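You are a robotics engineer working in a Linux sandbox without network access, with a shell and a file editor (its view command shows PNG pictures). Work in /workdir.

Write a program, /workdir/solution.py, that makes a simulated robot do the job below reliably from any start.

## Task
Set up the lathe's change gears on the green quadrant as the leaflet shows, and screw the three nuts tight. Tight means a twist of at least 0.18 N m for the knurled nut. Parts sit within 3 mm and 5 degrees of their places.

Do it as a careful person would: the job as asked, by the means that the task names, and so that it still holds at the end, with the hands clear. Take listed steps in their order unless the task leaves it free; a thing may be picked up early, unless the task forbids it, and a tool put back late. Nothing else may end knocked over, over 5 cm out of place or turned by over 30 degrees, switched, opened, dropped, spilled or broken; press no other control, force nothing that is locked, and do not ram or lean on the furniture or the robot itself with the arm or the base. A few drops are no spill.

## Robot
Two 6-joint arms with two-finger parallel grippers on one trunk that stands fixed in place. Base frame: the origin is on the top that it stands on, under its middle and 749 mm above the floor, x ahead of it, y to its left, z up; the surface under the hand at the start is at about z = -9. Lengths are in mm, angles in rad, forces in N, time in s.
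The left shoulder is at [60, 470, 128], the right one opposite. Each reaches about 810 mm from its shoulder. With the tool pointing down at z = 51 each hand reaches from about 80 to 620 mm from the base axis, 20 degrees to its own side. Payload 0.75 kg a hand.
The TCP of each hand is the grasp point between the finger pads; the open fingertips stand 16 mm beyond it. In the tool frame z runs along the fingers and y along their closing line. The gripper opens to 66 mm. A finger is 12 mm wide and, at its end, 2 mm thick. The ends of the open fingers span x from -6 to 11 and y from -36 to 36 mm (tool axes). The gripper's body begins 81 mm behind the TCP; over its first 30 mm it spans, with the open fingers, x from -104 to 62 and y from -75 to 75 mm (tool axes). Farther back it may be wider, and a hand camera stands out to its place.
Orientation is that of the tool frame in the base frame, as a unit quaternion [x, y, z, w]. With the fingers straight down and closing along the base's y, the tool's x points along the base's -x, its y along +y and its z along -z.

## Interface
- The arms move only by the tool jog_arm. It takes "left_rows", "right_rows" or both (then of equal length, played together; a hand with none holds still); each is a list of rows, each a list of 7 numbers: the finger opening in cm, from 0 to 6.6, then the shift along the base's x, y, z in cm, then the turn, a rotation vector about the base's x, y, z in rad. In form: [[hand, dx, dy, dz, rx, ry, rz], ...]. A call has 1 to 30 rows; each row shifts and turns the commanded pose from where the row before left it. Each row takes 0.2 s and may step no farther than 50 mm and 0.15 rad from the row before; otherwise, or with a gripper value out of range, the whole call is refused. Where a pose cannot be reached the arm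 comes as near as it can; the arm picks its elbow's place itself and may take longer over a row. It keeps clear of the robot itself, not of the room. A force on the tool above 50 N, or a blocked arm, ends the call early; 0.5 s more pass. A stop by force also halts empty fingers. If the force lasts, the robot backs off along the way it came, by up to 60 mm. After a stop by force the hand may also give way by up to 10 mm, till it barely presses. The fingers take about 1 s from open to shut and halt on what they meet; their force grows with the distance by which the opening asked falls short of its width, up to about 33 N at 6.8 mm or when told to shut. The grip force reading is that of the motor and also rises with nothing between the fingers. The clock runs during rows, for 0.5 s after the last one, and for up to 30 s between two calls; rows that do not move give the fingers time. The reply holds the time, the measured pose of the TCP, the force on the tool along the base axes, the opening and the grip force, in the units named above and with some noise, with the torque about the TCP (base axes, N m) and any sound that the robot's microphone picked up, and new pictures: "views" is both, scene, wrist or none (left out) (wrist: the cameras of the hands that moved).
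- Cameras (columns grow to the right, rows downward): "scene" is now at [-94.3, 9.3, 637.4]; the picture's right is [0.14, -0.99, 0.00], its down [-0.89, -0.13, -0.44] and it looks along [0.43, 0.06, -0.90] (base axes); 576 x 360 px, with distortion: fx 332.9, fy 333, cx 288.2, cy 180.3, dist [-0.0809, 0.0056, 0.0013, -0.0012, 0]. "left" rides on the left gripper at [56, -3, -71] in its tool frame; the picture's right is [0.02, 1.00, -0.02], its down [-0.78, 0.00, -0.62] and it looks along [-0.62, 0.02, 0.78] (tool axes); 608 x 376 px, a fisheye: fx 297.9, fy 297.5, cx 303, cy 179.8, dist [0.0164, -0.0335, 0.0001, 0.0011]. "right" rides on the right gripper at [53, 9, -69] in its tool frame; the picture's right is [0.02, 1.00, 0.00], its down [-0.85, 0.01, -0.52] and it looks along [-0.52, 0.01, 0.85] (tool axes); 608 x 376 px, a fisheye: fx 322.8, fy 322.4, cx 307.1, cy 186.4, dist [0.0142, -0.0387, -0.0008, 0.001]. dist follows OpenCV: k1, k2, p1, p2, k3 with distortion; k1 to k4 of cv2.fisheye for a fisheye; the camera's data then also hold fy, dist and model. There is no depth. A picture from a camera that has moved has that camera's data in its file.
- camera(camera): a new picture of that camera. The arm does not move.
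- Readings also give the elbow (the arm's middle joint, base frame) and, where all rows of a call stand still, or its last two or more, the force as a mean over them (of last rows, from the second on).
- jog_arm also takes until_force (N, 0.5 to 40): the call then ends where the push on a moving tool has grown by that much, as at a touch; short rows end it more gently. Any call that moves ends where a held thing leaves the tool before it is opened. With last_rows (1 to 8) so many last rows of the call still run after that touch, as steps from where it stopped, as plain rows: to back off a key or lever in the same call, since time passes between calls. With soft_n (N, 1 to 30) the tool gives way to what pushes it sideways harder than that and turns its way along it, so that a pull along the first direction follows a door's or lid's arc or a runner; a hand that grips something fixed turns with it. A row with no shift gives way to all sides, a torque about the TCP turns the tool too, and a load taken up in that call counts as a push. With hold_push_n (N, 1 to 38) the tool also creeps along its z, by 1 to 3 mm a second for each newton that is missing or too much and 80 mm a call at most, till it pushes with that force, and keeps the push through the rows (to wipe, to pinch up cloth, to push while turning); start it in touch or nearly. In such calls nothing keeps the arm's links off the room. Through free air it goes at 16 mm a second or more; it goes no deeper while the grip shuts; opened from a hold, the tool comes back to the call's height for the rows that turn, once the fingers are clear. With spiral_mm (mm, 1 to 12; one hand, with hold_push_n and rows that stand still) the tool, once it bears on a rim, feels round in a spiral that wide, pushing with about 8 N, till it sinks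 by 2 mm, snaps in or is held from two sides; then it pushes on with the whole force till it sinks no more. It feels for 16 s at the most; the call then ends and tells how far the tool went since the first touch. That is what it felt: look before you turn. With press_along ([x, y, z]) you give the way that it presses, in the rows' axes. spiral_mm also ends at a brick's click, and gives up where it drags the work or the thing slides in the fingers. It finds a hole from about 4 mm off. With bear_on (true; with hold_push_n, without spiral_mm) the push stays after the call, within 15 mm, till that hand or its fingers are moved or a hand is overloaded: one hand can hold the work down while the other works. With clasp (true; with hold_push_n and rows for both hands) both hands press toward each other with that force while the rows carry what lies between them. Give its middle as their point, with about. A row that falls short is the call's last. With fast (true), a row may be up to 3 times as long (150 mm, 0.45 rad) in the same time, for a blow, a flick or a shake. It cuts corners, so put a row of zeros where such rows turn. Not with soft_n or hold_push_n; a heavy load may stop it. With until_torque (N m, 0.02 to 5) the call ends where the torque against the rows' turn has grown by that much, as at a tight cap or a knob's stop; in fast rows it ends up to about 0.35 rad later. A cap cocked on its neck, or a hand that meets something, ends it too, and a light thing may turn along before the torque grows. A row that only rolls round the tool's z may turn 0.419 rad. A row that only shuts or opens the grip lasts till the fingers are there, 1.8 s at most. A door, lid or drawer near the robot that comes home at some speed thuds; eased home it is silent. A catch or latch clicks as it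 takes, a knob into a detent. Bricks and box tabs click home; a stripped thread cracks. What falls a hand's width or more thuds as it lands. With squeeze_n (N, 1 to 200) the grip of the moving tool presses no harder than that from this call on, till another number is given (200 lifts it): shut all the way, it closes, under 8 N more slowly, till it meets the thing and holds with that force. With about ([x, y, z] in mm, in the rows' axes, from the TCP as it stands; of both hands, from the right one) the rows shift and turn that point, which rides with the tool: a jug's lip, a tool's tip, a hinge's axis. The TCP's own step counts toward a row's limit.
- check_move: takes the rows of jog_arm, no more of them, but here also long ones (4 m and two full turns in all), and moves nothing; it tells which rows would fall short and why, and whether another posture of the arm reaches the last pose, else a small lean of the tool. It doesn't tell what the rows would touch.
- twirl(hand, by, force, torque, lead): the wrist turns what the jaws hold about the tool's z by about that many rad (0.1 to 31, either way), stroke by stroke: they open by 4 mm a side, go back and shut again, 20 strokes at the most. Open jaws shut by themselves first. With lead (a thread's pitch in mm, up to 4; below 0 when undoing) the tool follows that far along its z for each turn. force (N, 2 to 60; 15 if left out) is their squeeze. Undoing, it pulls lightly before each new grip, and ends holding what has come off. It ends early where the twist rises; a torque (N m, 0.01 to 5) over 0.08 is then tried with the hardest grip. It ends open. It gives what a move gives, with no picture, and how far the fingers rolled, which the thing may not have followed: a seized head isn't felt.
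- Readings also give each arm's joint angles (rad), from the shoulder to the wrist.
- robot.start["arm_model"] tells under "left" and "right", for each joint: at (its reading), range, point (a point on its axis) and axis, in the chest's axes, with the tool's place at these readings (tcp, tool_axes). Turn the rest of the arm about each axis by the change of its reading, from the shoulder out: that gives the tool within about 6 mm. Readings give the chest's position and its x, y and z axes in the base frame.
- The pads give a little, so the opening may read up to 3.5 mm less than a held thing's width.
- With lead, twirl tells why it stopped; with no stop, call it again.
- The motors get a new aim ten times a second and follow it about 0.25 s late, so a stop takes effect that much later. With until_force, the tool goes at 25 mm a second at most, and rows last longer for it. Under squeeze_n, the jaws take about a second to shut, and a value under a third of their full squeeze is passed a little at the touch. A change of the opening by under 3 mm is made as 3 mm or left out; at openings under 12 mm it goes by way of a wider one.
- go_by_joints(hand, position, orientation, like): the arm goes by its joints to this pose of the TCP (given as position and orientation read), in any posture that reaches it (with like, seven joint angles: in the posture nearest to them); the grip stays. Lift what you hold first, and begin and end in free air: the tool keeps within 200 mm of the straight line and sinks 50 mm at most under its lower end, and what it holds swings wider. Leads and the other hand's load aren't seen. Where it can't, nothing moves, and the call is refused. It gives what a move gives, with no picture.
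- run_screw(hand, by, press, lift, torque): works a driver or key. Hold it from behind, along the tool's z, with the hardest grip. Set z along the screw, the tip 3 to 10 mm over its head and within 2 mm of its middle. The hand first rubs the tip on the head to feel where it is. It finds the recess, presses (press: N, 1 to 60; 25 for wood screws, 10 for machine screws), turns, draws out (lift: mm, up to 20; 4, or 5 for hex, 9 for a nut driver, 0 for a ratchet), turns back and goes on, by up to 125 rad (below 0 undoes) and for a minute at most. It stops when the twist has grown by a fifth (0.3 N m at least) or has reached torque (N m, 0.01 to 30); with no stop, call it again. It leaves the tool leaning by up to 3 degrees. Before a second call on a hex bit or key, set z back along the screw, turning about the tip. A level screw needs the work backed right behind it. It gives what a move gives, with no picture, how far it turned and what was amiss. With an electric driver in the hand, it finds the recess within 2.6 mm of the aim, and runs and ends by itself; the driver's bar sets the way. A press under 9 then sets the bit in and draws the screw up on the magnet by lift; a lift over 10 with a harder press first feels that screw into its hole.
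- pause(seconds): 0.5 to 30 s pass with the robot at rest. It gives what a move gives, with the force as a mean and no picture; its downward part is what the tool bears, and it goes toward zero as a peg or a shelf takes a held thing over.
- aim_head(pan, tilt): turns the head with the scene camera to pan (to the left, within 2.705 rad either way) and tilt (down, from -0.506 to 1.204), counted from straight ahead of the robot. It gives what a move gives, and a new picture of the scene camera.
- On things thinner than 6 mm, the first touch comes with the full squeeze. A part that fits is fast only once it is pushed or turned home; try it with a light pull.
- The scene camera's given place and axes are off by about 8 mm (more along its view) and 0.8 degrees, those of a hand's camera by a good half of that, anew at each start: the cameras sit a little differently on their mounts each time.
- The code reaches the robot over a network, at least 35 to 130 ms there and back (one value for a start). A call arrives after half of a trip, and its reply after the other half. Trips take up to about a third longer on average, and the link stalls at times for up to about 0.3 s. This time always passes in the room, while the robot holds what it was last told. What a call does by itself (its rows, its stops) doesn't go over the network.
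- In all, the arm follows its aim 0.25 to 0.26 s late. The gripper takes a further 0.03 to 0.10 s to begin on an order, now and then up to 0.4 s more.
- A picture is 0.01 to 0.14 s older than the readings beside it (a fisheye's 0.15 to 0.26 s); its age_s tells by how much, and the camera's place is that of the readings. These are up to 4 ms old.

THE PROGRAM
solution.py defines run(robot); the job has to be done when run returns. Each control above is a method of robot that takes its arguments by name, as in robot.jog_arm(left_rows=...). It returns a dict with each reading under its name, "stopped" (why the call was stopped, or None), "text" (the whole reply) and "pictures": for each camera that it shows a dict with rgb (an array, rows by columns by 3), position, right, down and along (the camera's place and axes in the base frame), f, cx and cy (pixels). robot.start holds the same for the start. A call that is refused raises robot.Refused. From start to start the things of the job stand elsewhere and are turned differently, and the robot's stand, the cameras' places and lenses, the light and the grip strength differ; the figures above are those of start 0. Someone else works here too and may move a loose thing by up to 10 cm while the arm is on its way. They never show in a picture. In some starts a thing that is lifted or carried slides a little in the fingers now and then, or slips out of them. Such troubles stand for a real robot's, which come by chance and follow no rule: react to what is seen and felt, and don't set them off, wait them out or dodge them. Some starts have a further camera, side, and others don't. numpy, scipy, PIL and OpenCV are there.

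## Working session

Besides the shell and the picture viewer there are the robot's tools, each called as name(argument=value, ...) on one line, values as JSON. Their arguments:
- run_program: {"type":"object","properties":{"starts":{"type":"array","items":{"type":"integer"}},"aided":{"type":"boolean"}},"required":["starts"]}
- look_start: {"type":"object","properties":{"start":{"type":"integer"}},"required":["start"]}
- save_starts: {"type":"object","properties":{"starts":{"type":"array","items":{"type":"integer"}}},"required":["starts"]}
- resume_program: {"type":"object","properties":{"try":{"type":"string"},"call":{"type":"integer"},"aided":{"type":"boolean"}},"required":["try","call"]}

Start 0 reads:
clock: 0.0
left_position: [295.9, 194.3, 285.3]
left_orientation: [0.002, 1.0, 0.009, -0.007]
left_force: [-0.6, -0.2, 0.0]
left_ft_torque: [0.04, 0.01, 0.01]
left_gripper_width: 65.9
left_finger_force: 0.1
left_joint angles: [0.864, 0.047, 0.0, 1.323, 0.0, 1.794, 0.859]
left_elbow: [108.0, 414.0, 425.1]
right_position: [339.5, -89.8, 227.1]
right_orientation: [0.001, 1.0, -0.009, -0.007]
right_force: [-1.1, 0.1, 1.2]
right_ft_torque: [-0.01, -0.01, -0.02]
right_gripper_width: 65.9
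right_finger_force: 0.0
right_joint angles: [0.935, 0.436, 0.0, 0.96, 0.002, 1.768, 0.937]
right_elbow: [166.9, -324.1, 375.1]
chest position: [-0.0, 0.2, 128.0]
chest axes: [[1.0, 0.0004, 0.0], [-0.0004, 1.0, 0.0], [0.0, 0.0, 1.0]]
head pan, tilt: [0.141, 1.121]
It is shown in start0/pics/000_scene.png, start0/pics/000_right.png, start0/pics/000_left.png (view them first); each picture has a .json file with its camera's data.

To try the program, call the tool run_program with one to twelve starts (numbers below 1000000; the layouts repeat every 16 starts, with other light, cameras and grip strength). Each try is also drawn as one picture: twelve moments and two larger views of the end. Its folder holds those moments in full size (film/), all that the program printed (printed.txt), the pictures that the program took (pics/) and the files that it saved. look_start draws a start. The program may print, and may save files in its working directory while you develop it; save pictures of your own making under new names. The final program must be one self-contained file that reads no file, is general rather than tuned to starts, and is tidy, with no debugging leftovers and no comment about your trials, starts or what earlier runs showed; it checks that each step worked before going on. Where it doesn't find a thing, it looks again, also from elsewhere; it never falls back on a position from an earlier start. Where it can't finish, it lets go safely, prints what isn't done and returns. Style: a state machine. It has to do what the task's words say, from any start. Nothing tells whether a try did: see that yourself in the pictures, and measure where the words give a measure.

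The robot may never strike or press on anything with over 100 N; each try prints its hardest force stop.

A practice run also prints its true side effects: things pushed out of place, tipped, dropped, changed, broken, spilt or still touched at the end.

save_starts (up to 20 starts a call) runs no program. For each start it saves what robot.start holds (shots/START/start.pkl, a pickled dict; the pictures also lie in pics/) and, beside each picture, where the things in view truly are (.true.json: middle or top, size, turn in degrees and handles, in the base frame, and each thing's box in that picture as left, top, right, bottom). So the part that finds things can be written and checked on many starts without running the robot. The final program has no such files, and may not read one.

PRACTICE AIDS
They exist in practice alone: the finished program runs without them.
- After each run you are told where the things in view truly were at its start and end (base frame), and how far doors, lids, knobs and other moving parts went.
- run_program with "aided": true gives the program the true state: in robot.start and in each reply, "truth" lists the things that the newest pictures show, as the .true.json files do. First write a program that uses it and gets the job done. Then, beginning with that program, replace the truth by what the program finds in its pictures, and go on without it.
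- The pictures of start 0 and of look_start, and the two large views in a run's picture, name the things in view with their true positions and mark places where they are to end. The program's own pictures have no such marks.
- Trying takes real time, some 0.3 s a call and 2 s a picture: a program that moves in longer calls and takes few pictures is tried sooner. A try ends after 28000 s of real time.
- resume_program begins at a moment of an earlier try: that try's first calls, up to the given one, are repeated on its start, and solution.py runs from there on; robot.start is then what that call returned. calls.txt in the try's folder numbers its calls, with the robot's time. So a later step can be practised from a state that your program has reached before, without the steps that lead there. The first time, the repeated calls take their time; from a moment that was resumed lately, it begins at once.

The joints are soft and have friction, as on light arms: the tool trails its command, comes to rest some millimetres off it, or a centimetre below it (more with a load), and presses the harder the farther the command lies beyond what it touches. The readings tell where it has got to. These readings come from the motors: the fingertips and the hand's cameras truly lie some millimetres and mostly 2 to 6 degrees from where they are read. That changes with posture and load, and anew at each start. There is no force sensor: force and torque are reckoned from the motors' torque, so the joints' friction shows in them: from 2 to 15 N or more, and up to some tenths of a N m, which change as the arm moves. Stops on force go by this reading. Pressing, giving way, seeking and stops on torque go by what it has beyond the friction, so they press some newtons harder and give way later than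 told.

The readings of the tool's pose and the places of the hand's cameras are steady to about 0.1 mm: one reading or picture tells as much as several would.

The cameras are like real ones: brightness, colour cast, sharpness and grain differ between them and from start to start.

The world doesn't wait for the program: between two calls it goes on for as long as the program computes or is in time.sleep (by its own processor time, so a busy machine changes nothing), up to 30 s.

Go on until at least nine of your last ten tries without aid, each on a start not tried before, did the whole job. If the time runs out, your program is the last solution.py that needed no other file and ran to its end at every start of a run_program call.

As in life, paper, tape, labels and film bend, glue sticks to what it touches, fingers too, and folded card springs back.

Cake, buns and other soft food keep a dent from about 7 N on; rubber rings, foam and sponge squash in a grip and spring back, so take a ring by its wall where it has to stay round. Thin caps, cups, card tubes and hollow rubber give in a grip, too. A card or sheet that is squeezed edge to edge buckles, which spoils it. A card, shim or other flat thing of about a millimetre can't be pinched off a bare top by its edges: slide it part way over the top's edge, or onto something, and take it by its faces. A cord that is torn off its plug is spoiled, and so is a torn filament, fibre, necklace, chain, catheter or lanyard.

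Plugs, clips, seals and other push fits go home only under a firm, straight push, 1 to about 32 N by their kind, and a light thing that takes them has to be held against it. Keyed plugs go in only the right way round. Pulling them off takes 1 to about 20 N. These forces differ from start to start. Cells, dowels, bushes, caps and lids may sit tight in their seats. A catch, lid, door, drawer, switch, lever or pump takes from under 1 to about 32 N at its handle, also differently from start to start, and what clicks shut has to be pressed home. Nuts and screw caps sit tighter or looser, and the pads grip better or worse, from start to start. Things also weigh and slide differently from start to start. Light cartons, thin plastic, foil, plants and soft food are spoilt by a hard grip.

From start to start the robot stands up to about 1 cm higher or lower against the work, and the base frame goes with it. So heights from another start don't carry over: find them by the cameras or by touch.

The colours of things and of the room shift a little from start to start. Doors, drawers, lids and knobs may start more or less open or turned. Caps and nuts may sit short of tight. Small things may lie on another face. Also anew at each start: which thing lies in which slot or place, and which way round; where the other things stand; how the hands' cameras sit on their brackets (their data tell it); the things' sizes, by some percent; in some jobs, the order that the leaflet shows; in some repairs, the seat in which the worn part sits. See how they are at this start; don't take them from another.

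```bash
cd /workdir; ls -laR . | head -50; cat start0/pics/*.json; nproc; python3 -c "import cv2, scipy, numpy; print(cv2.__version__, scipy.__version__, numpy.__version__)"
```

```text
.:
total 16
drwxr-xr-x  4 agent agent 4096 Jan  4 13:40 .
drwxr-xr-x 22 root  root  4096 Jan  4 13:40 ..
drwxr-xr-x  2 agent agent 4096 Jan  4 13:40 pics
drwxr-xr-x  3 agent agent 4096 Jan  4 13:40 start0

./pics:
total 8
drwxr-xr-x 2 agent agent 4096 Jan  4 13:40 .
drwxr-xr-x 4 agent agent 4096 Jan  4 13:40 ..

./start0:
total 12
drwxr-xr-x 3 agent agent 4096 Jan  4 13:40 .
drwxr-xr-x 4 agent agent 4096 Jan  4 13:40 ..
drwxr-xr-x 2 agent agent 4096 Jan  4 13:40 pics

./start0/pics:
total 928
drwxr-xr-x 2 agent agent   4096 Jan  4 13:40 .
drwxr-xr-x 3 agent agent   4096 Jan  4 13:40 ..
-rw-r--r-- 1 agent agent    271 Jan  1  1970 000_left.json
-rw-r--r-- 1 agent agent 321975 Jan  1  1970 000_left.png
-rw-r--r-- 1 agent agent    273 Jan  1  1970 000_right.json
-rw-r--r-- 1 agent agent 301378 Jan  1  1970 000_right.png
-rw-r--r-- 1 agent agent    265 Jan  1  1970 000_scene.json
-rw-r--r-- 1 agent agent 299226 Jan  1  1970 000_scene.png
{"position": [240.7, 190.4, 356.5], "right": [-0.0117, 0.9994, 0.0338], "down": [0.792, -0.0113, 0.6105], "along": [0.6105, 0.0339, -0.7913], "f": 297.9, "cx": 303.0, "cy": 179.8, "fy": 297.5, "dist": [0.0164, -0.0335, 0.0001, 0.0011], "model": "fisheye", "age_s": 0.222}{"position": [286.7, -78.8, 296.9], "right": [-0.0153, 0.9998, -0.0149], "down": [0.8616, 0.0208, 0.5071], "along": [0.5073, -0.0051, -0.8618], "f": 322.8, "cx": 307.1, "cy": 186.4, "fy": 322.4, "dist": [0.0142, -0.0387, -0.0008, 0.001], "model": "fisheye", "age_s": 0.196}{"position": [-94.3, 9.3, 637.4], "right": [0.1411, -0.99, 0.0], "down": [-0.891, -0.127, -0.4359], "along": [0.4316, 0.0615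, -0.9], "f": 332.9, "cx": 288.2, "cy": 180.3, "fy": 333.0, "dist": [-0.0809, 0.0056, 0.0013, -0.0012, 0], "model": "radial", "age_s": 0.052}2
4.12.0 1.16.1 2.3.5
```

View /workdir/start0/pics/000_scene.png

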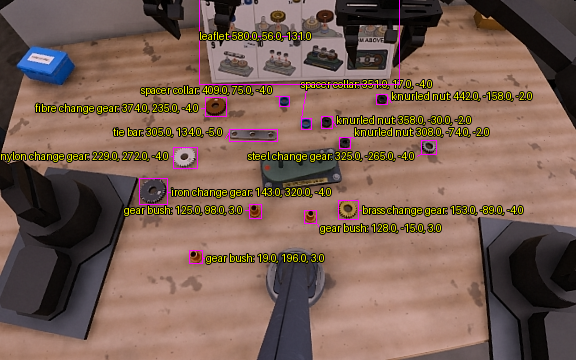

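View /workdir/start0/pics/000_right.png

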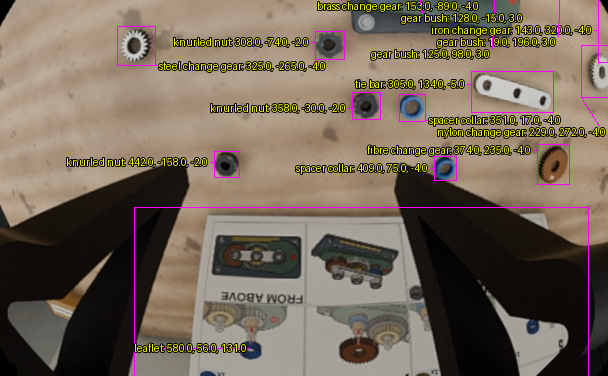

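View /workdir/start0/pics/000_left.png

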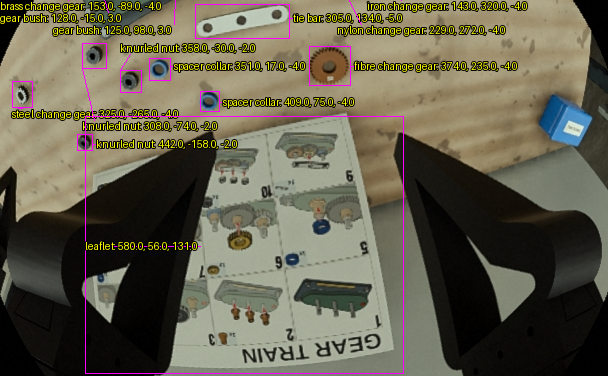

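save_starts(starts=[0,1,2,3,4,5,6,7,8,9,10,11,12,13,14,15])

```text
shots/0: start.pkl, pics/000_scene.true.json, pics/000_right.true.json, pics/000_left.true.json
shots/1: start.pkl, pics/000_scene.true.json, pics/000_right.true.json, pics/000_left.true.json, pics/000_side.true.json
shots/2: start.pkl, 
shots/3: start.pkl, pics/000_scene.true.json, pics/000_right.true.json, pics/000_left.true.json
shots/4: start.pkl, pics/000_scene.true.json, pics/000_right.true.json, pics/000_left.true.json, pics/000_side.true.json
shots/5: start.pkl, pics/000_scene.true.json, pics/000_right.true.json, pics/000_left.true.json
shots/6: start.pkl, 
shots/7: start.pkl, pics/000_scene.true.json, pics/000_right.true.json, pics/000_left.true.json
shots/8: start.pkl, pics/000_scene.true.json, pics/000_right.true.json, pics/000_left.true.json
shots/9: start.pkl, pics/000_scene.true.json, pics/000_right.true.json, pics/000_left.true.json
shots/10: start.pkl, pics/000_scene.true.json, pics/000_right.true.json, pics/000_left.true.json
shots/11: start.pkl, pics/000_scene.true.json, pics/000_right.true.json, pics/000_left.true.json
shots/12: start.pkl, pics/000_scene.true.json, pics/000_right.true.json, pics/000_left.true.json
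shots/13: start.pkl, pics/000_scene.true.json, pics/000_right.true.json, pics/000_left.true.json
shots/14: start.pkl, pics/000_scene.true.json, pics/000_right.true.json, pics/000_left.true.json
shots/15: start.pkl, pics/000_scene.true.json, pics/000_right.true.json, pics/000_left.true.json, pics/000_side.true.json
```

look_start(start=1)

```text
clock: 0.0
left_position: [346.9, 61.4, 234.4]
left_orientation: [0.004, 1.0, 0.01, -0.007]
left_force: [-0.3, -0.8, 0.6]
left_ft_torque: [0.05, 0.04, 0.01]
left_gripper_width: 66.0
left_finger_force: 0.1
left_joint angles: [0.958, 0.6, 0.0, 0.658, 0.0, 1.908, 0.951]
left_elbow: [185.9, 290.9, 342.1]
right_position: [317.4, -272.7, 287.7]
right_orientation: [-0.001, 1.0, -0.007, -0.009]
right_force: [0.4, 0.1, 0.0]
right_ft_torque: [-0.01, 0.01, 0.02]
right_gripper_width: 66.0
right_finger_force: 0.2
right_joint angles: [0.654, -0.084, 0.0, 1.47, 0.0, 1.778, 0.651]
right_elbow: [86.9, -448.9, 432.2]
chest position: [-0.1, -0.1, 128.1]
chest axes: [[1.0, -0.0004, 0.0], [0.0004, 1.0, 0.0], [0.0, 0.0, 1.0]]
head pan, tilt: [-0.063, 1.093]
pictures: runs/002_start1/pics/000_scene.png, runs/002_start1/pics/000_right.png, runs/002_start1/pics/000_left.png, runs/002_start1/pics/000_side.png
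```

```bash
cd /workdir; ls -R shots/0 shots/1 shots/2; cat shots/0/pics/000_scene.true.json; echo; python3 -c "
import pickle
d=pickle.load(open('shots/1/start.pkl','rb'))
for k,v in d.items():
    if k=='pictures':
        for c,p in v.items(): print(c,{a:(b if a!='rgb' else b.shape) for a,b in p.items()})
    else: print(k,repr(v))
"
```

```text
shots/0:
pics
start.pkl

shots/0/pics:
000_left.json
000_left.png
000_left.true.json
000_right.json
000_right.png
000_right.true.json
000_scene.json
000_scene.png
000_scene.true.json

shots/1:
pics
start.pkl

shots/1/pics:
000_left.json
000_left.png
000_left.true.json
000_right.json
000_right.png
000_right.true.json
000_scene.json
000_scene.png
000_scene.true.json
000_side.json
000_side.png
000_side.true.json

shots/2:
pics
start.pkl

shots/2/pics:
000_left.json
000_left.png
000_right.json
000_right.png
000_scene.json
000_scene.png
{"time_s": 0.0, "things": [{"name": "steel change gear", "centre": [325.0, -265.0, -4.0], "size": [33.0, 33.0, 10.0], "yaw": -83.0, "tilt": 0, "foot_top_z": [-9.0, 1.0], "box": [421, 140, 436, 154]}, {"name": "iron change gear", "centre": [143.0, 320.0, -4.0], "size": [56.0, 56.0, 10.0], "yaw": -15.0, "tilt": 0, "foot_top_z": [-9.0, 1.0], "box": [139, 178, 167, 204]}, {"name": "brass change gear", "centre": [153.0, -89.0, -4.0], "size": [38.0, 38.0, 10.0], "yaw": -74.0, "tilt": 0, "foot_top_z": [-9.0, 1.0], "box": [338, 200, 358, 219]}, {"name": "fibre change gear", "centre": [374.0, 235.0, -4.0], "size": [50.0, 50.0, 10.0], "yaw": 95.0, "tilt": 0, "foot_top_z": [-9.0, 1.0], "box": [205, 97, 226, 116]}, {"name": "gear bush", "centre": [128.0, -15.0, 3.0], "size": [24.0, 24.0, 24.0], "yaw": -51.0, "tilt": 0, "foot_top_z": [-9.0, 15.0], "box": [304, 210, 316, 223]}, {"name": "gear bush", "centre": [19.0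, 196.0, 3.0], "size": [24.0, 24.0, 24.0], "yaw": -174.0, "tilt": 0, "foot_top_z": [-9.0, 15.0], "box": [189, 250, 202, 263]}, {"name": "gear bush", "centre": [125.0, 98.0, 3.0], "size": [24.0, 24.0, 24.0], "yaw": -96.0, "tilt": 0, "foot_top_z": [-9.0, 15.0], "box": [249, 204, 261, 218]}, {"name": "spacer collar", "centre": [409.0, 75.0, -4.0], "size": [24.0, 24.0, 10.0], "yaw": -26.0, "tilt": 0, "foot_top_z": [-9.0, 1.0], "box": [279, 96, 289, 106]}, {"name": "spacer collar", "centre": [351.0, 17.0, -4.0], "size": [24.0, 24.0, 10.0], "yaw": -72.0, "tilt": 0, "foot_top_z": [-9.0, 1.0], "box": [301, 118, 311, 129]}, {"name": "tie bar", "centre": [305.0, 134.0, -5.0], "size": [111.0, 22.0, 8.0], "yaw": 94.0, "tilt": 0, "foot_top_z": [-9.0, -1.0], "box": [229, 129, 277, 141]}, {"name": "knurled nut", "centre": [358.0, -30.0, -2.0], "size": [25.0, 25.0, 14.0], "yaw": 124.0, "tilt": 0, "foot_top_z": [-9.0, 5.0], "box": [321, 116, 332, 128]}, {"name": "knurled nut", "centre": [442.0, -158.0, -2.0], "size": [25.0, 25.0, 14.0], "yaw": -57.0, "tilt": 0, "foot_top_z": [-9.0, 5.0], "box": [376, 94, 387, 104]}, {"name": "knurled nut", "centre": [308.0, -74.0, -2.0], "size": [25.0, 25.0, 14.0], "yaw": 43.0, "tilt": 0, "foot_top_z": [-9.0, 5.0], "box": [339, 137, 350, 148]}, {"name": "nylon change gear", "centre": [229.0, 272.0, -4.0], "size": [48.0, 48.0, 10.0], "yaw": -26.0, "tilt": 0, "foot_top_z": [-9.0, 1.0], "box": [173, 147, 197, 168]}, {"name": "leaflet", "centre": [580.0, 56.0, 131.0], "size": [445.0, 204.0, 281.0], "yaw": -81.0, "tilt": 0, "foot_top_z": [-9.0, 272.0], "box": [199, -13, 399, 84]}]}
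stopped None
text 'clock: 0.0\nleft_position: [346.9, 61.4, 234.4]\nleft_orientation: [0.004, 1.0, 0.01, -0.007]\nleft_force: [-0.3, -0.8, 0.6]\nleft_ft_torque: [0.05, 0.04, 0.01]\nleft_gripper_width: 66.0\nleft_finger_force: 0.1\nleft_joint angles: [0.958, 0.6, 0.0, 0.658, 0.0, 1.908, 0.951]\nleft_elbow: [185.9, 290.9, 342.1]\nright_position: [317.4, -272.7, 287.7]\nright_orientation: [-0.001, 1.0, -0.007, -0.009]\nright_force: [0.4, 0.1, 0.0]\nright_ft_torque: [-0.01, 0.01, 0.02]\nright_gripper_width: 66.0\nright_finger_force: 0.2\nright_joint angles: [0.654, -0.084, 0.0, 1.47, 0.0, 1.778, 0.651]\nright_elbow: [86.9, -448.9, 432.2]\nchest position: [-0.1, -0.1, 128.1]\nchest axes: [[1.0, -0.0004, 0.0], [0.0004, 1.0, 0.0], [0.0, 0.0, 1.0]]\nhead pan, tilt: [-0.063, 1.093]'
clock 0.0
left_position [346.9, 61.4, 234.4]
left_orientation [0.004, 1.0, 0.01, -0.007]
left_force [-0.3, -0.8, 0.6]
left_ft_torque [0.05, 0.04, 0.01]
left_gripper_width 66.0
left_finger_force 0.1
left_joint angles [0.958, 0.6, 0.0, 0.658, 0.0, 1.908, 0.951]
left_elbow [185.9, 290.9, 342.1]
right_position [317.4, -272.7, 287.7]
right_orientation [-0.001, 1.0, -0.007, -0.009]
right_force [0.4, 0.1, 0.0]
right_ft_torque [-0.01, 0.01, 0.02]
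right_gripper_width 66.0
right_finger_force 0.2
right_joint angles [0.654, -0.084, 0.0, 1.47, 0.0, 1.778, 0.651]
right_elbow [86.9, -448.9, 432.2]
chest position [-0.1, -0.1, 128.1]
chest axes [[1.0, -0.0004, 0.0], [0.0004, 1.0, 0.0], [0.0, 0.0, 1.0]]
head pan, tilt [-0.063, 1.093]
scene {'position': array([-91.7,  -4.2, 639.3]), 'right': array([-0.0632, -0.998 ,  0.    ]), 'down': array([-0.8862,  0.0561, -0.4599]), 'along': array([ 0.459 , -0.0291, -0.888 ]), 'f': 276.6, 'cx': 283.2, 'cy': 187.7, 'fy': 277.4, 'dist': array([-0.0312,  0.0184,  0.0007,  0.0005,  0.    ]), 'model': 'radial', 'age_s': 0.089, 'rgb': (360, 576, 3)}
right {'position': array([ 269.4, -270.6,  357. ]), 'right': array([0.1419, 0.9894, 0.0331]), 'down': array([ 0.8318, -0.1374,  0.5378]), 'along': array([ 0.5366, -0.0488, -0.8424]), 'f': 325.0, 'cx': 322.2, 'cy': 192.0, 'fy': 324.6, 'dist': array([-0.0044, -0.0327, -0.0007,  0.0008]), 'model': 'fisheye', 'age_s': 0.205, 'rgb': (376, 608, 3)}
left {'position': array([297.4,  57.4, 303.2]), 'right': array([-0.1316,  0.9912, -0.0164]), 'down': array([0.8438, 0.1206, 0.5229]), 'along': array([ 0.5203,  0.055 , -0.8522]), 'f': 305.1, 'cx': 304.5, 'cy': 176.7, 'fy': 304.7, 'dist': array([-0.0053, -0.0378, -0.0014, -0.0003]), 'model': 'fisheye', 'age_s': 0.244, 'rgb': (376, 608, 3)}
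side {'position': array([-1035. ,  -945.1,  1553.1]), 'right': array([ 0.5453, -0.8382,  0.    ]), 'down': array([-0.5472, -0.356 , -0.7575]), 'along': array([ 0.635 ,  0.4131, -0.6528]), 'f': 384.8, 'cx': 269.4, 'cy': 144.8, 'fy': 384.4, 'dist': array([-0.1083,  0.0265, -0.0003,  0.0002,  0.    ]), 'model': 'radial', 'age_s': 0.117, 'rgb': (296, 528, 3)}
arm_model {'left': {'at': [0.95836, 0.60039, 0.0, 0.65799, 0.00035, 1.90817, 0.95033], 'range': [[-3.05433, 3.05433], [-1.81514, 1.22173], [0.0, 0.0], [0.03491, 3.10669], [-3.05433, 3.05433], [-1.8326, 2.19911], [-3.05433, 3.05433]], 'point': [[60.0, 470.0, -48.0], [60.0, 470.0, 0.0], [60.0, 470.0, 0.0], [185.7, 291.1, 213.9], [295.1, 135.4, 275.4], [349.8, 57.5, 306.1], [348.3, 59.7, 201.4]], 'axis': [[0.0, 0.0, -1.0], [0.8182, 0.5749, 0.0], [0.0, 0.0, 0.0], [0.8182, 0.5749, 0.0], [-0.5471, 0.7786, -0.3074], [0.8183, 0.5748, -0.0003], [0.0146, -0.0202, 0.9997]], 'slides': [False, False, False, False, False, False, False], 'tcp': [347.0, 61.6, 106.5], 'tool_axes': [[-0.9999, 0.0071, 0.014], [0.0074, 0.9998, 0.0201], [-0.0138, 0.0202, -0.9997]]}, 'right': {'at': [0.65432, -0.08465, 0.0, 1.47009, -0.00017, 1.77901, 0.65066], 'range': [[-3.05433, 3.05433], [-1.81514, 1.22173], [0.0, 0.0], [0.03491, 3.10669], [-3.05433, 3.05433], [-1.8326, 2.19911], [-3.05433, 3.05433]], 'point': [[60.0, -470.0, -48.0], [60.0, -470.0, 0.0], [60.0, -470.0, 0.0], [87.0, -449.3, 304.0], [242.9, -329.7, 340.8], [320.9, -269.9, 359.3], [319.0, -271.3, 254.6]], 'axis': [[0.0, 0.0, 1.0], [-0.6086, 0.7935, 0.0], [0.0, 0.0, 0.0], [-0.6086, 0.7935, 0.0], [0.7799, 0.5982, 0.1843], [-0.6086, 0.7935, -0.0002], [-0.018, -0.0141, -0.9997]], 'slides': [False, False, False, False, False, False, False], 'tcp': [317.4, -272.7, 159.6], 'tool_axes': [[-0.9998,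 -0.0026, 0.0172], [-0.0028, 0.9999, -0.014], [-0.0172, -0.0141, -0.9998]]}}
```

View /workdir/runs/002_start1/pics/000_scene.png

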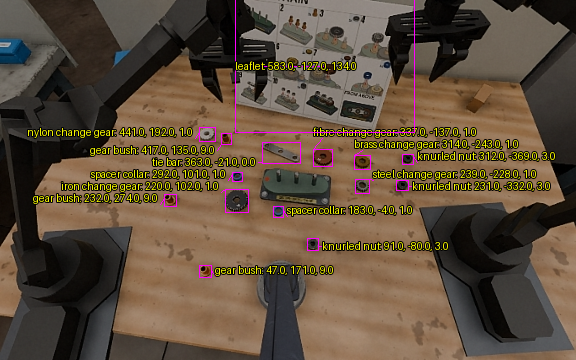

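View /workdir/runs/002_start1/pics/000_side.png

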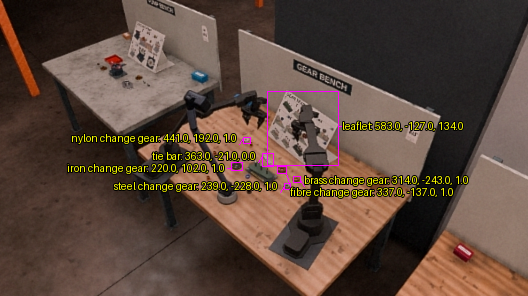

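```bash
cd /workdir; mkdir -p view; python3 -c "
import pickle,cv2,numpy as np
for g in range(2):
  ims=[]
  for s in range(g*8,g*8+8):
    d=pickle.load(open(f'shots/{s}/start.pkl','rb'))
    im=d['pictures']['scene']['rgb'][:,:,::-1].copy()
    print(s,im.shape,d['pictures']['scene']['f'],d['pictures']['left']['rgb'].shape,d['pictures']['left']['f'],d['pictures']['right']['f'],d['head pan, tilt'],d['left_position'],d['right_position'],d['pictures']['scene']['position'], d['chest position'])
    cv2.putText(im,str(s),(10,30),0,1,(0,255,255),2)
    ims.append(cv2.resize(im,(576,360)))
  ims.append(np.zeros_like(ims[0]))
  cv2.imwrite(f'view/scenes{g}.png',np.vstack([np.hstack(ims[i*3:i*3+3]) for i in range(3)]))
"
python3 -c "
import json,glob
for s in range(16):
    T={}
    for f in glob.glob(f'/workdir/shots/{s}/pics/*.true.json'):
        for t in json.load(open(f))['things']:
            T[(t['name'],tuple(t['centre']))]=t
    print('---',s)
    for k in sorted(T):
        t=T[k]; print('  ',t['name'],t['centre'],t['size'],t['yaw'],t['tilt'],t['foot_top_z'],{a:b for a,b in t.items() if a not in('name','centre','size','yaw','tilt','foot_top_z','box')} or '')
" | head -90
```

```text
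0 (360, 576, 3) 332.9 (376, 608, 3) 297.9 322.8 [0.141, 1.121] [295.9, 194.3, 285.3] [339.5, -89.8, 227.1] [-94.3   9.3 637.4] [-0.0, 0.2, 128.0]
1 (360, 576, 3) 276.6 (376, 608, 3) 305.1 325.0 [-0.063, 1.093] [346.9, 61.4, 234.4] [317.4, -272.7, 287.7] [-91.7  -4.2 639.3] [-0.1, -0.1, 128.1]
2 (360, 576, 3) 330.0 (376, 608, 3) 320.7 320.0 [-0.312, 1.143] [394.2, 469.3, 201.9] [335.9, -392.8, 334.5] [-98.7 -19.8 636. ] [0.1, 0.0, 128.0]
3 (360, 576, 3) 280.4 (376, 608, 3) 319.1 314.1 [0.382, 1.18] [312.7, 279.6, 330.4] [286.0, -10.3, 231.9] [-103.    22.9  633.6] [-0.0, 0.1, 128.1]
4 (360, 576, 3) 239.0 (376, 608, 3) 325.6 309.9 [0.323, 1.058] [314.0, 162.7, 235.7] [316.6, -155.5, 236.1] [-92.6  22.6 641.7] [0.1, -0.1, 127.9]
5 (360, 576, 3) 269.1 (376, 608, 3) 283.6 315.7 [0.271, 1.103] [379.3, 306.8, 272.5] [285.2, -24.2, 234.1] [-94.8  18.  638.7] [0.1, 0.2, 127.9]
6 (360, 576, 3) 323.0 (376, 608, 3) 308.7 314.1 [0.188, 1.11] [359.2, 280.9, 230.6] [285.9, -20.9, 227.9] [-94.1  12.7 638.1] [0.1, 0.0, 128.0]
7 (360, 576, 3) 266.9 (376, 608, 3) 313.7 309.8 [0.0, 1.011] [336.1, 107.5, 231.7] [304.9, -177.7, 273.7] [-85.5  -0.  645.2] [0.1, 0.0, 128.0]
8 (360, 576, 3) 303.2 (376, 608, 3) 302.8 296.7 [-0.009, 1.143] [350.3, 44.0, 235.8] [294.5, -195.3, 274.8] [-9.56e+01 -5.00e-01  6.36e+02] [-0.2, -0.0, 128.0]
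9 (360, 576, 3) 290.9 (376, 608, 3) 299.7 313.0 [-0.01, 1.004] [313.0, 164.1, 232.0] [336.7, -98.4, 230.5] [-85.   -0.8 645.6] [-0.1, 0.1, 128.0]
10 (360, 576, 3) 249.2 (376, 608, 3) 321.3 302.5 [-0.197, 1.04] [327.3, 133.8, 267.1] [324.6, -135.6, 233.3] [-89.  -14.2 643. ] [0.0, 0.1, 128.0]
11 (360, 576, 3) 308.0 (376, 608, 3) 323.6 324.8 [-0.073, 1.077] [337.1, 103.2, 230.5] [320.1, -148.5, 274.7] [-90.6  -5.1 640.4] [0.1, 0.1, 128.0]
12 (360, 576, 3) 268.8 (376, 608, 3) 314.2 325.2 [-0.033, 1.087] [290.7, 202.0, 296.5] [344.9, -64.1, 232.6] [-91.1  -2.2 639.7] [-0.1, -0.0, 127.9]
13 (360, 576, 3) 286.9 (376, 608, 3) 309.2 306.2 [-0.117, 1.159] [309.9, 171.2, 260.1] [272.0, -93.1, 268.4] [-97.3  -7.4 635. ] [0.1, 0.0, 128.1]
14 (360, 576, 3) 344.8 (376, 608, 3) 318.1 317.2 [0.236, 1.14] [344.4, 76.5, 230.2] [343.8, -236.4, 232.4] [-97.1  15.1 636.1] [-0.1, -0.1, 127.9]
15 (360, 576, 3) 315.4 (376, 608, 3) 325.8 298.7 [0.094, 1.056] [350.5, 41.3, 235.5] [294.7, -296.6, 308.6] [-89.1   6.8 641.8] [-0.1, 0.2, 128.1]
--- 0
   brass change gear [153.0, -89.0, -4.0] [38.0, 38.0, 10.0] -74.0 0 [-9.0, 1.0] 
   fibre change gear [374.0, 235.0, -4.0] [50.0, 50.0, 10.0] 95.0 0 [-9.0, 1.0] 
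   gear bush [19.0, 196.0, 3.0] [24.0, 24.0, 24.0] -174.0 0 [-9.0, 15.0] 
   gear bush [125.0, 98.0, 3.0] [24.0, 24.0, 24.0] -96.0 0 [-9.0, 15.0] 
   gear bush [128.0, -15.0, 3.0] [24.0, 24.0, 24.0] -51.0 0 [-9.0, 15.0] 
   iron change gear [143.0, 320.0, -4.0] [56.0, 56.0, 10.0] -15.0 0 [-9.0, 1.0] 
   knurled nut [308.0, -74.0, -2.0] [25.0, 25.0, 14.0] 43.0 0 [-9.0, 5.0] 
   knurled nut [358.0, -30.0, -2.0] [25.0, 25.0, 14.0] 124.0 0 [-9.0, 5.0] 
   knurled nut [442.0, -158.0, -2.0] [25.0, 25.0, 14.0] -57.0 0 [-9.0, 5.0] 
   leaflet [580.0, 56.0, 131.0] [445.0, 204.0, 281.0] -81.0 0 [-9.0, 272.0] 
   nylon change gear [229.0, 272.0, -4.0] [48.0, 48.0, 10.0] -26.0 0 [-9.0, 1.0] 
   spacer collar [351.0, 17.0, -4.0] [24.0, 24.0, 10.0] -72.0 0 [-9.0, 1.0] 
   spacer collar [409.0, 75.0, -4.0] [24.0, 24.0, 10.0] -26.0 0 [-9.0, 1.0] 
   steel change gear [325.0, -265.0, -4.0] [33.0, 33.0, 10.0] -83.0 0 [-9.0, 1.0] 
   tie bar [305.0, 134.0, -5.0] [111.0, 22.0, 8.0] 94.0 0 [-9.0, -1.0] 
--- 1
   brass change gear [314.0, -243.0, 1.0] [41.0, 41.0, 11.0] 7.0 0 [-4.0, 7.0] 
   fibre change gear [337.0, -137.0, 1.0] [54.0, 54.0, 11.0] -138.0 0 [-4.0, 7.0] 
   gear bush [47.0, 171.0, 9.0] [25.0, 25.0, 26.0] -91.0 0 [-4.0, 22.0] 
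   gear bush [232.0, 274.0, 9.0] [25.0, 25.0, 26.0] -107.0 0 [-4.0, 22.0] 
   gear bush [417.0, 135.0, 9.0] [25.0, 25.0, 26.0] 9.0 0 [-4.0, 22.0] 
   iron change gear [220.0, 102.0, 1.0] [60.0, 60.0, 11.0] -72.0 0 [-4.0, 7.0] 
   knurled nut [91.0, -80.0, 3.0] [26.0, 26.0, 15.0] -120.0 0 [-4.0, 11.0] 
   knurled nut [231.0, -332.0, 3.0] [26.0, 26.0, 15.0] -143.0 0 [-4.0, 11.0] 
   knurled nut [312.0, -369.0, 3.0] [26.0, 26.0, 15.0] -129.0 0 [-4.0, 11.0] 
   leaflet [583.0, -127.0, 134.0] [436.0, 200.0, 276.0] -109.0 0 [-4.0, 272.0] 
   nylon change gear [441.0, 192.0, 1.0] [45.0, 45.0, 10.0] -44.0 0 [-4.0, 6.0] 
   spacer collar [183.0, -4.0, 1.0] [25.0, 25.0, 11.0] 54.0 0 [-4.0, 7.0] 
   spacer collar [292.0, 101.0, 1.0] [25.0, 25.0, 11.0] -92.0 0 [-4.0, 7.0] 
   steel change gear [239.0, -228.0, 1.0] [35.0, 35.0, 11.0] -130.0 0 [-4.0, 7.0] 
   tie bar [363.0, -21.0, 0.0] [119.0, 23.0, 8.0] -121.0 0 [-4.0, 4.0] 
--- 2
--- 3
   brass change gear [231.0, -77.0, 1.0] [37.0, 37.0, 10.0] 153.0 0 [-4.0, 6.0] 
   fibre change gear [189.0, 162.0, 1.0] [49.0, 49.0, 10.0] 40.0 0 [-4.0, 6.0] 
   gear bush [155.0, 263.0, 8.0] [23.0, 23.0, 24.0] -37.0 0 [-4.0, 20.0] 
   gear bush [240.0, 280.0, 8.0] [23.0, 23.0, 24.0] -144.0 0 [-4.0, 20.0] 
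   gear bush [324.0, 160.0, 8.0] [23.0, 23.0, 24.0] 118.0 0 [-4.0, 20.0] 
   iron change gear [-33.0, 201.0, 1.0] [55.0, 55.0, 10.0] 141.0 0 [-4.0, 6.0] 
   knurled nut [108.0, -23.0, 3.0] [24.0, 24.0, 13.0] -50.0 0 [-4.0, 10.0] 
   knurled nut [154.0, -171.0, 3.0] [24.0, 24.0, 13.0] 177.0 0 [-4.0, 10.0] 
   knurled nut [374.0, -207.0, 3.0] [24.0, 24.0, 13.0] 65.0 0 [-4.0, 10.0] 
   leaflet [596.0, 95.0, 133.0] [434.0, 199.0, 274.0] -80.0 0 [-4.0, 271.0] 
   nylon change gear [353.0, 342.0, 1.0] [42.0, 42.0, 10.0] -113.0 0 [-4.0, 7.0] 
   spacer collar [330.0, 29.0, 1.0] [23.0, 23.0, 10.0] -63.0 0 [-4.0, 6.0] 
   spacer collar [413.0, -27.0, 1.0] [23.0, 23.0, 10.0] 52.0 0 [-4.0, 6.0] 
   steel change gear [192.0, -15.0, 1.0] [32.0, 32.0, 10.0] -47.0 0 [-4.0, 6.0] 
   tie bar [99.0, 117.0, 0.0] [108.0, 21.0, 8.0] -7.0 0 [-4.0, 4.0] 
--- 4
   brass change gear [292.0, -16.0, 4.0] [38.0, 38.0, 10.0] 148.0 0 [-1.0, 9.0] 
   fibre change gear [321.0, -157.0, 4.0] [50.0, 50.0, 10.0] -149.0 0 [-1.0, 9.0] 
   gear bush [180.0, 264.0, 11.0] [24.0, 24.0, 24.0] -85.0 0 [-1.0, 23.0] 
   gear bush [237.0, 165.0, 11.0] [24.0, 24.0, 24.0] -133.0 0 [-1.0, 23.0] 
   gear bush [315.0, 95.0, 11.0] [24.0, 24.0, 24.0] -68.0 0 [-1.0, 23.0] 
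   iron change gear [76.0, 255.0, 4.0] [56.0, 56.0, 10.0] 16.0 0 [-1.0, 9.0] 
   knurled nut [163.0, 325.0, 6.0] [25.0, 25.0, 14.0] 81.0 0 [-1.0, 13.0] 
   knurled nut [176.0, -174.0, 6.0] [25.0, 25.0, 14.0] -128.0 0 [-1.0, 13.0] 
   knurled nut [316.0, 24.0, 6.0] [25.0, 25.0, 14.0] 24.0 0 [-1.0, 13.0] 
   leaflet [529.0, -113.0, 134.0] [429.0, 197.0, 271.0] -89.0 0 [-1.0, 270.0] 
   nylon change gear [347.0, 274.0, 4.0] [44.0, 44.0, 10.0] -138.0 0 [-1.0, 9.0] 
   spacer collar [80.0, -95.0, 4.0] [24.0, 24.0, 10.0] 160.0 0 [-1.0, 9.0] 
   spacer collar [232.0, -288.0, 4.0] [24.0, 24.0, 10.0] -130.0 0 [-1.0, 9.0] 
   steel change gear [51.0, -264.0, 4.0] [32.0, 32.0, 10.0] 158.0 0 [-1.0, 9.0] 
   tie bar [77.0, 68.0, 3.0] [110.0, 22.0, 8.0] -89.0 0 [-1.0, 7.0] 
--- 5
   brass change gear [326.0, -7.0, 4.0] [37.0, 37.0, 9.0] 77.0 0 [0.0, 9.0] 
   fibre change gear [334.0, -200.0, 4.0] [48.0, 48.0, 9.0] 176.0 0 [0.0, 9.0] 
   gear bush [114.0, 216.0, 11.0] [22.0, 22.0, 23.0] -130.0 0 [0.0, 23.0] 
   gear bush [231.0, 200.0, 11.0] [22.0, 22.0, 23.0] 27.0 0 [0.0, 23.0] 
   gear bush [262.0, 350.0, 11.0] [22.0, 22.0, 23.0] -23.0 0 [0.0, 23.0] 
   iron change gear [407.0, 4.0, 4.0] [53.0, 53.0, 9.0] -19.0 0 [0.0, 9.0] 
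   knurled nut [100.0, -93.0, 6.0] [23.0, 23.0, 13.0] -75.0 0 [0.0, 13.0] 
   knurled nut [176.0, -171.0, 6.0] [23.0, 23.0, 13.0] -166.0 0 [0.0, 13.0] 
   knurled nut [232.0, -76.0, 6.0] [23.0, 23.0, 13.0] 89.0 0 [0.0, 13.0] 
   leaflet [608.0, 90.0, 133.0] [421.0, 193.0, 266.0] -89.0 0 [0.0, 266.0] 
   nylon change gear [459.0, 313.0, 5.0] [42.0, 42.0, 10.0] -89.0 0 [0.0, 9.0] 
   spacer collar [301.0, 208.0, 4.0] [22.0, 22.0, 9.0] -38.0 0 [0.0, 9.0] 
   spacer collar [379.0, 265.0, 4.0] [22.0, 22.0, 9.0] 61.0 0 [0.0, 9.0] 
   steel change gear [73.0, 93.0, 4.0] [31.0, 31.0, 9.0] 178.0 0 [0.0, 9.0] 
   tie bar [171.0, 63.0, 3.0] [105.0, 21.0, 7.0] 133.0 0 [0.0, 7.0] 
--- 6
--- 7
   brass change gear [29.0, -165.0, 1.0] [37.0, 37.0, 10.0] -105.0 0 [-4.0, 6.0] 
   fibre change gear [375.0, 173.0, 1.0] [49.0, 49.0, 10.0] -167.0 0 [-4.0, 6.0] 
   gear bush [119.0, 202.0, 8.0] [23.0, 23.0, 24.0] -62.0 0 [-4.0, 20.0] 
   gear bush [175.0, -16.0, 8.0] [23.0, 23.0, 24.0] 139.0 0 [-4.0, 20.0] 
   gear bush [242.0, 234.0, 8.0] [23.0, 23.0, 24.0] -82.0 0 [-4.0, 20.0] 
   iron change gear [300.0, -86.0, 1.0] [54.0, 54.0, 10.0] -46.0 0 [-4.0, 6.0] 
   knurled nut [208.0, -390.0, 3.0] [24.0, 24.0, 13.0] 174.0 0 [-4.0, 9.0] Exception ignored on flushing sys.stdout:
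BrokenPipeError: [Errno 32] Broken pipe
```

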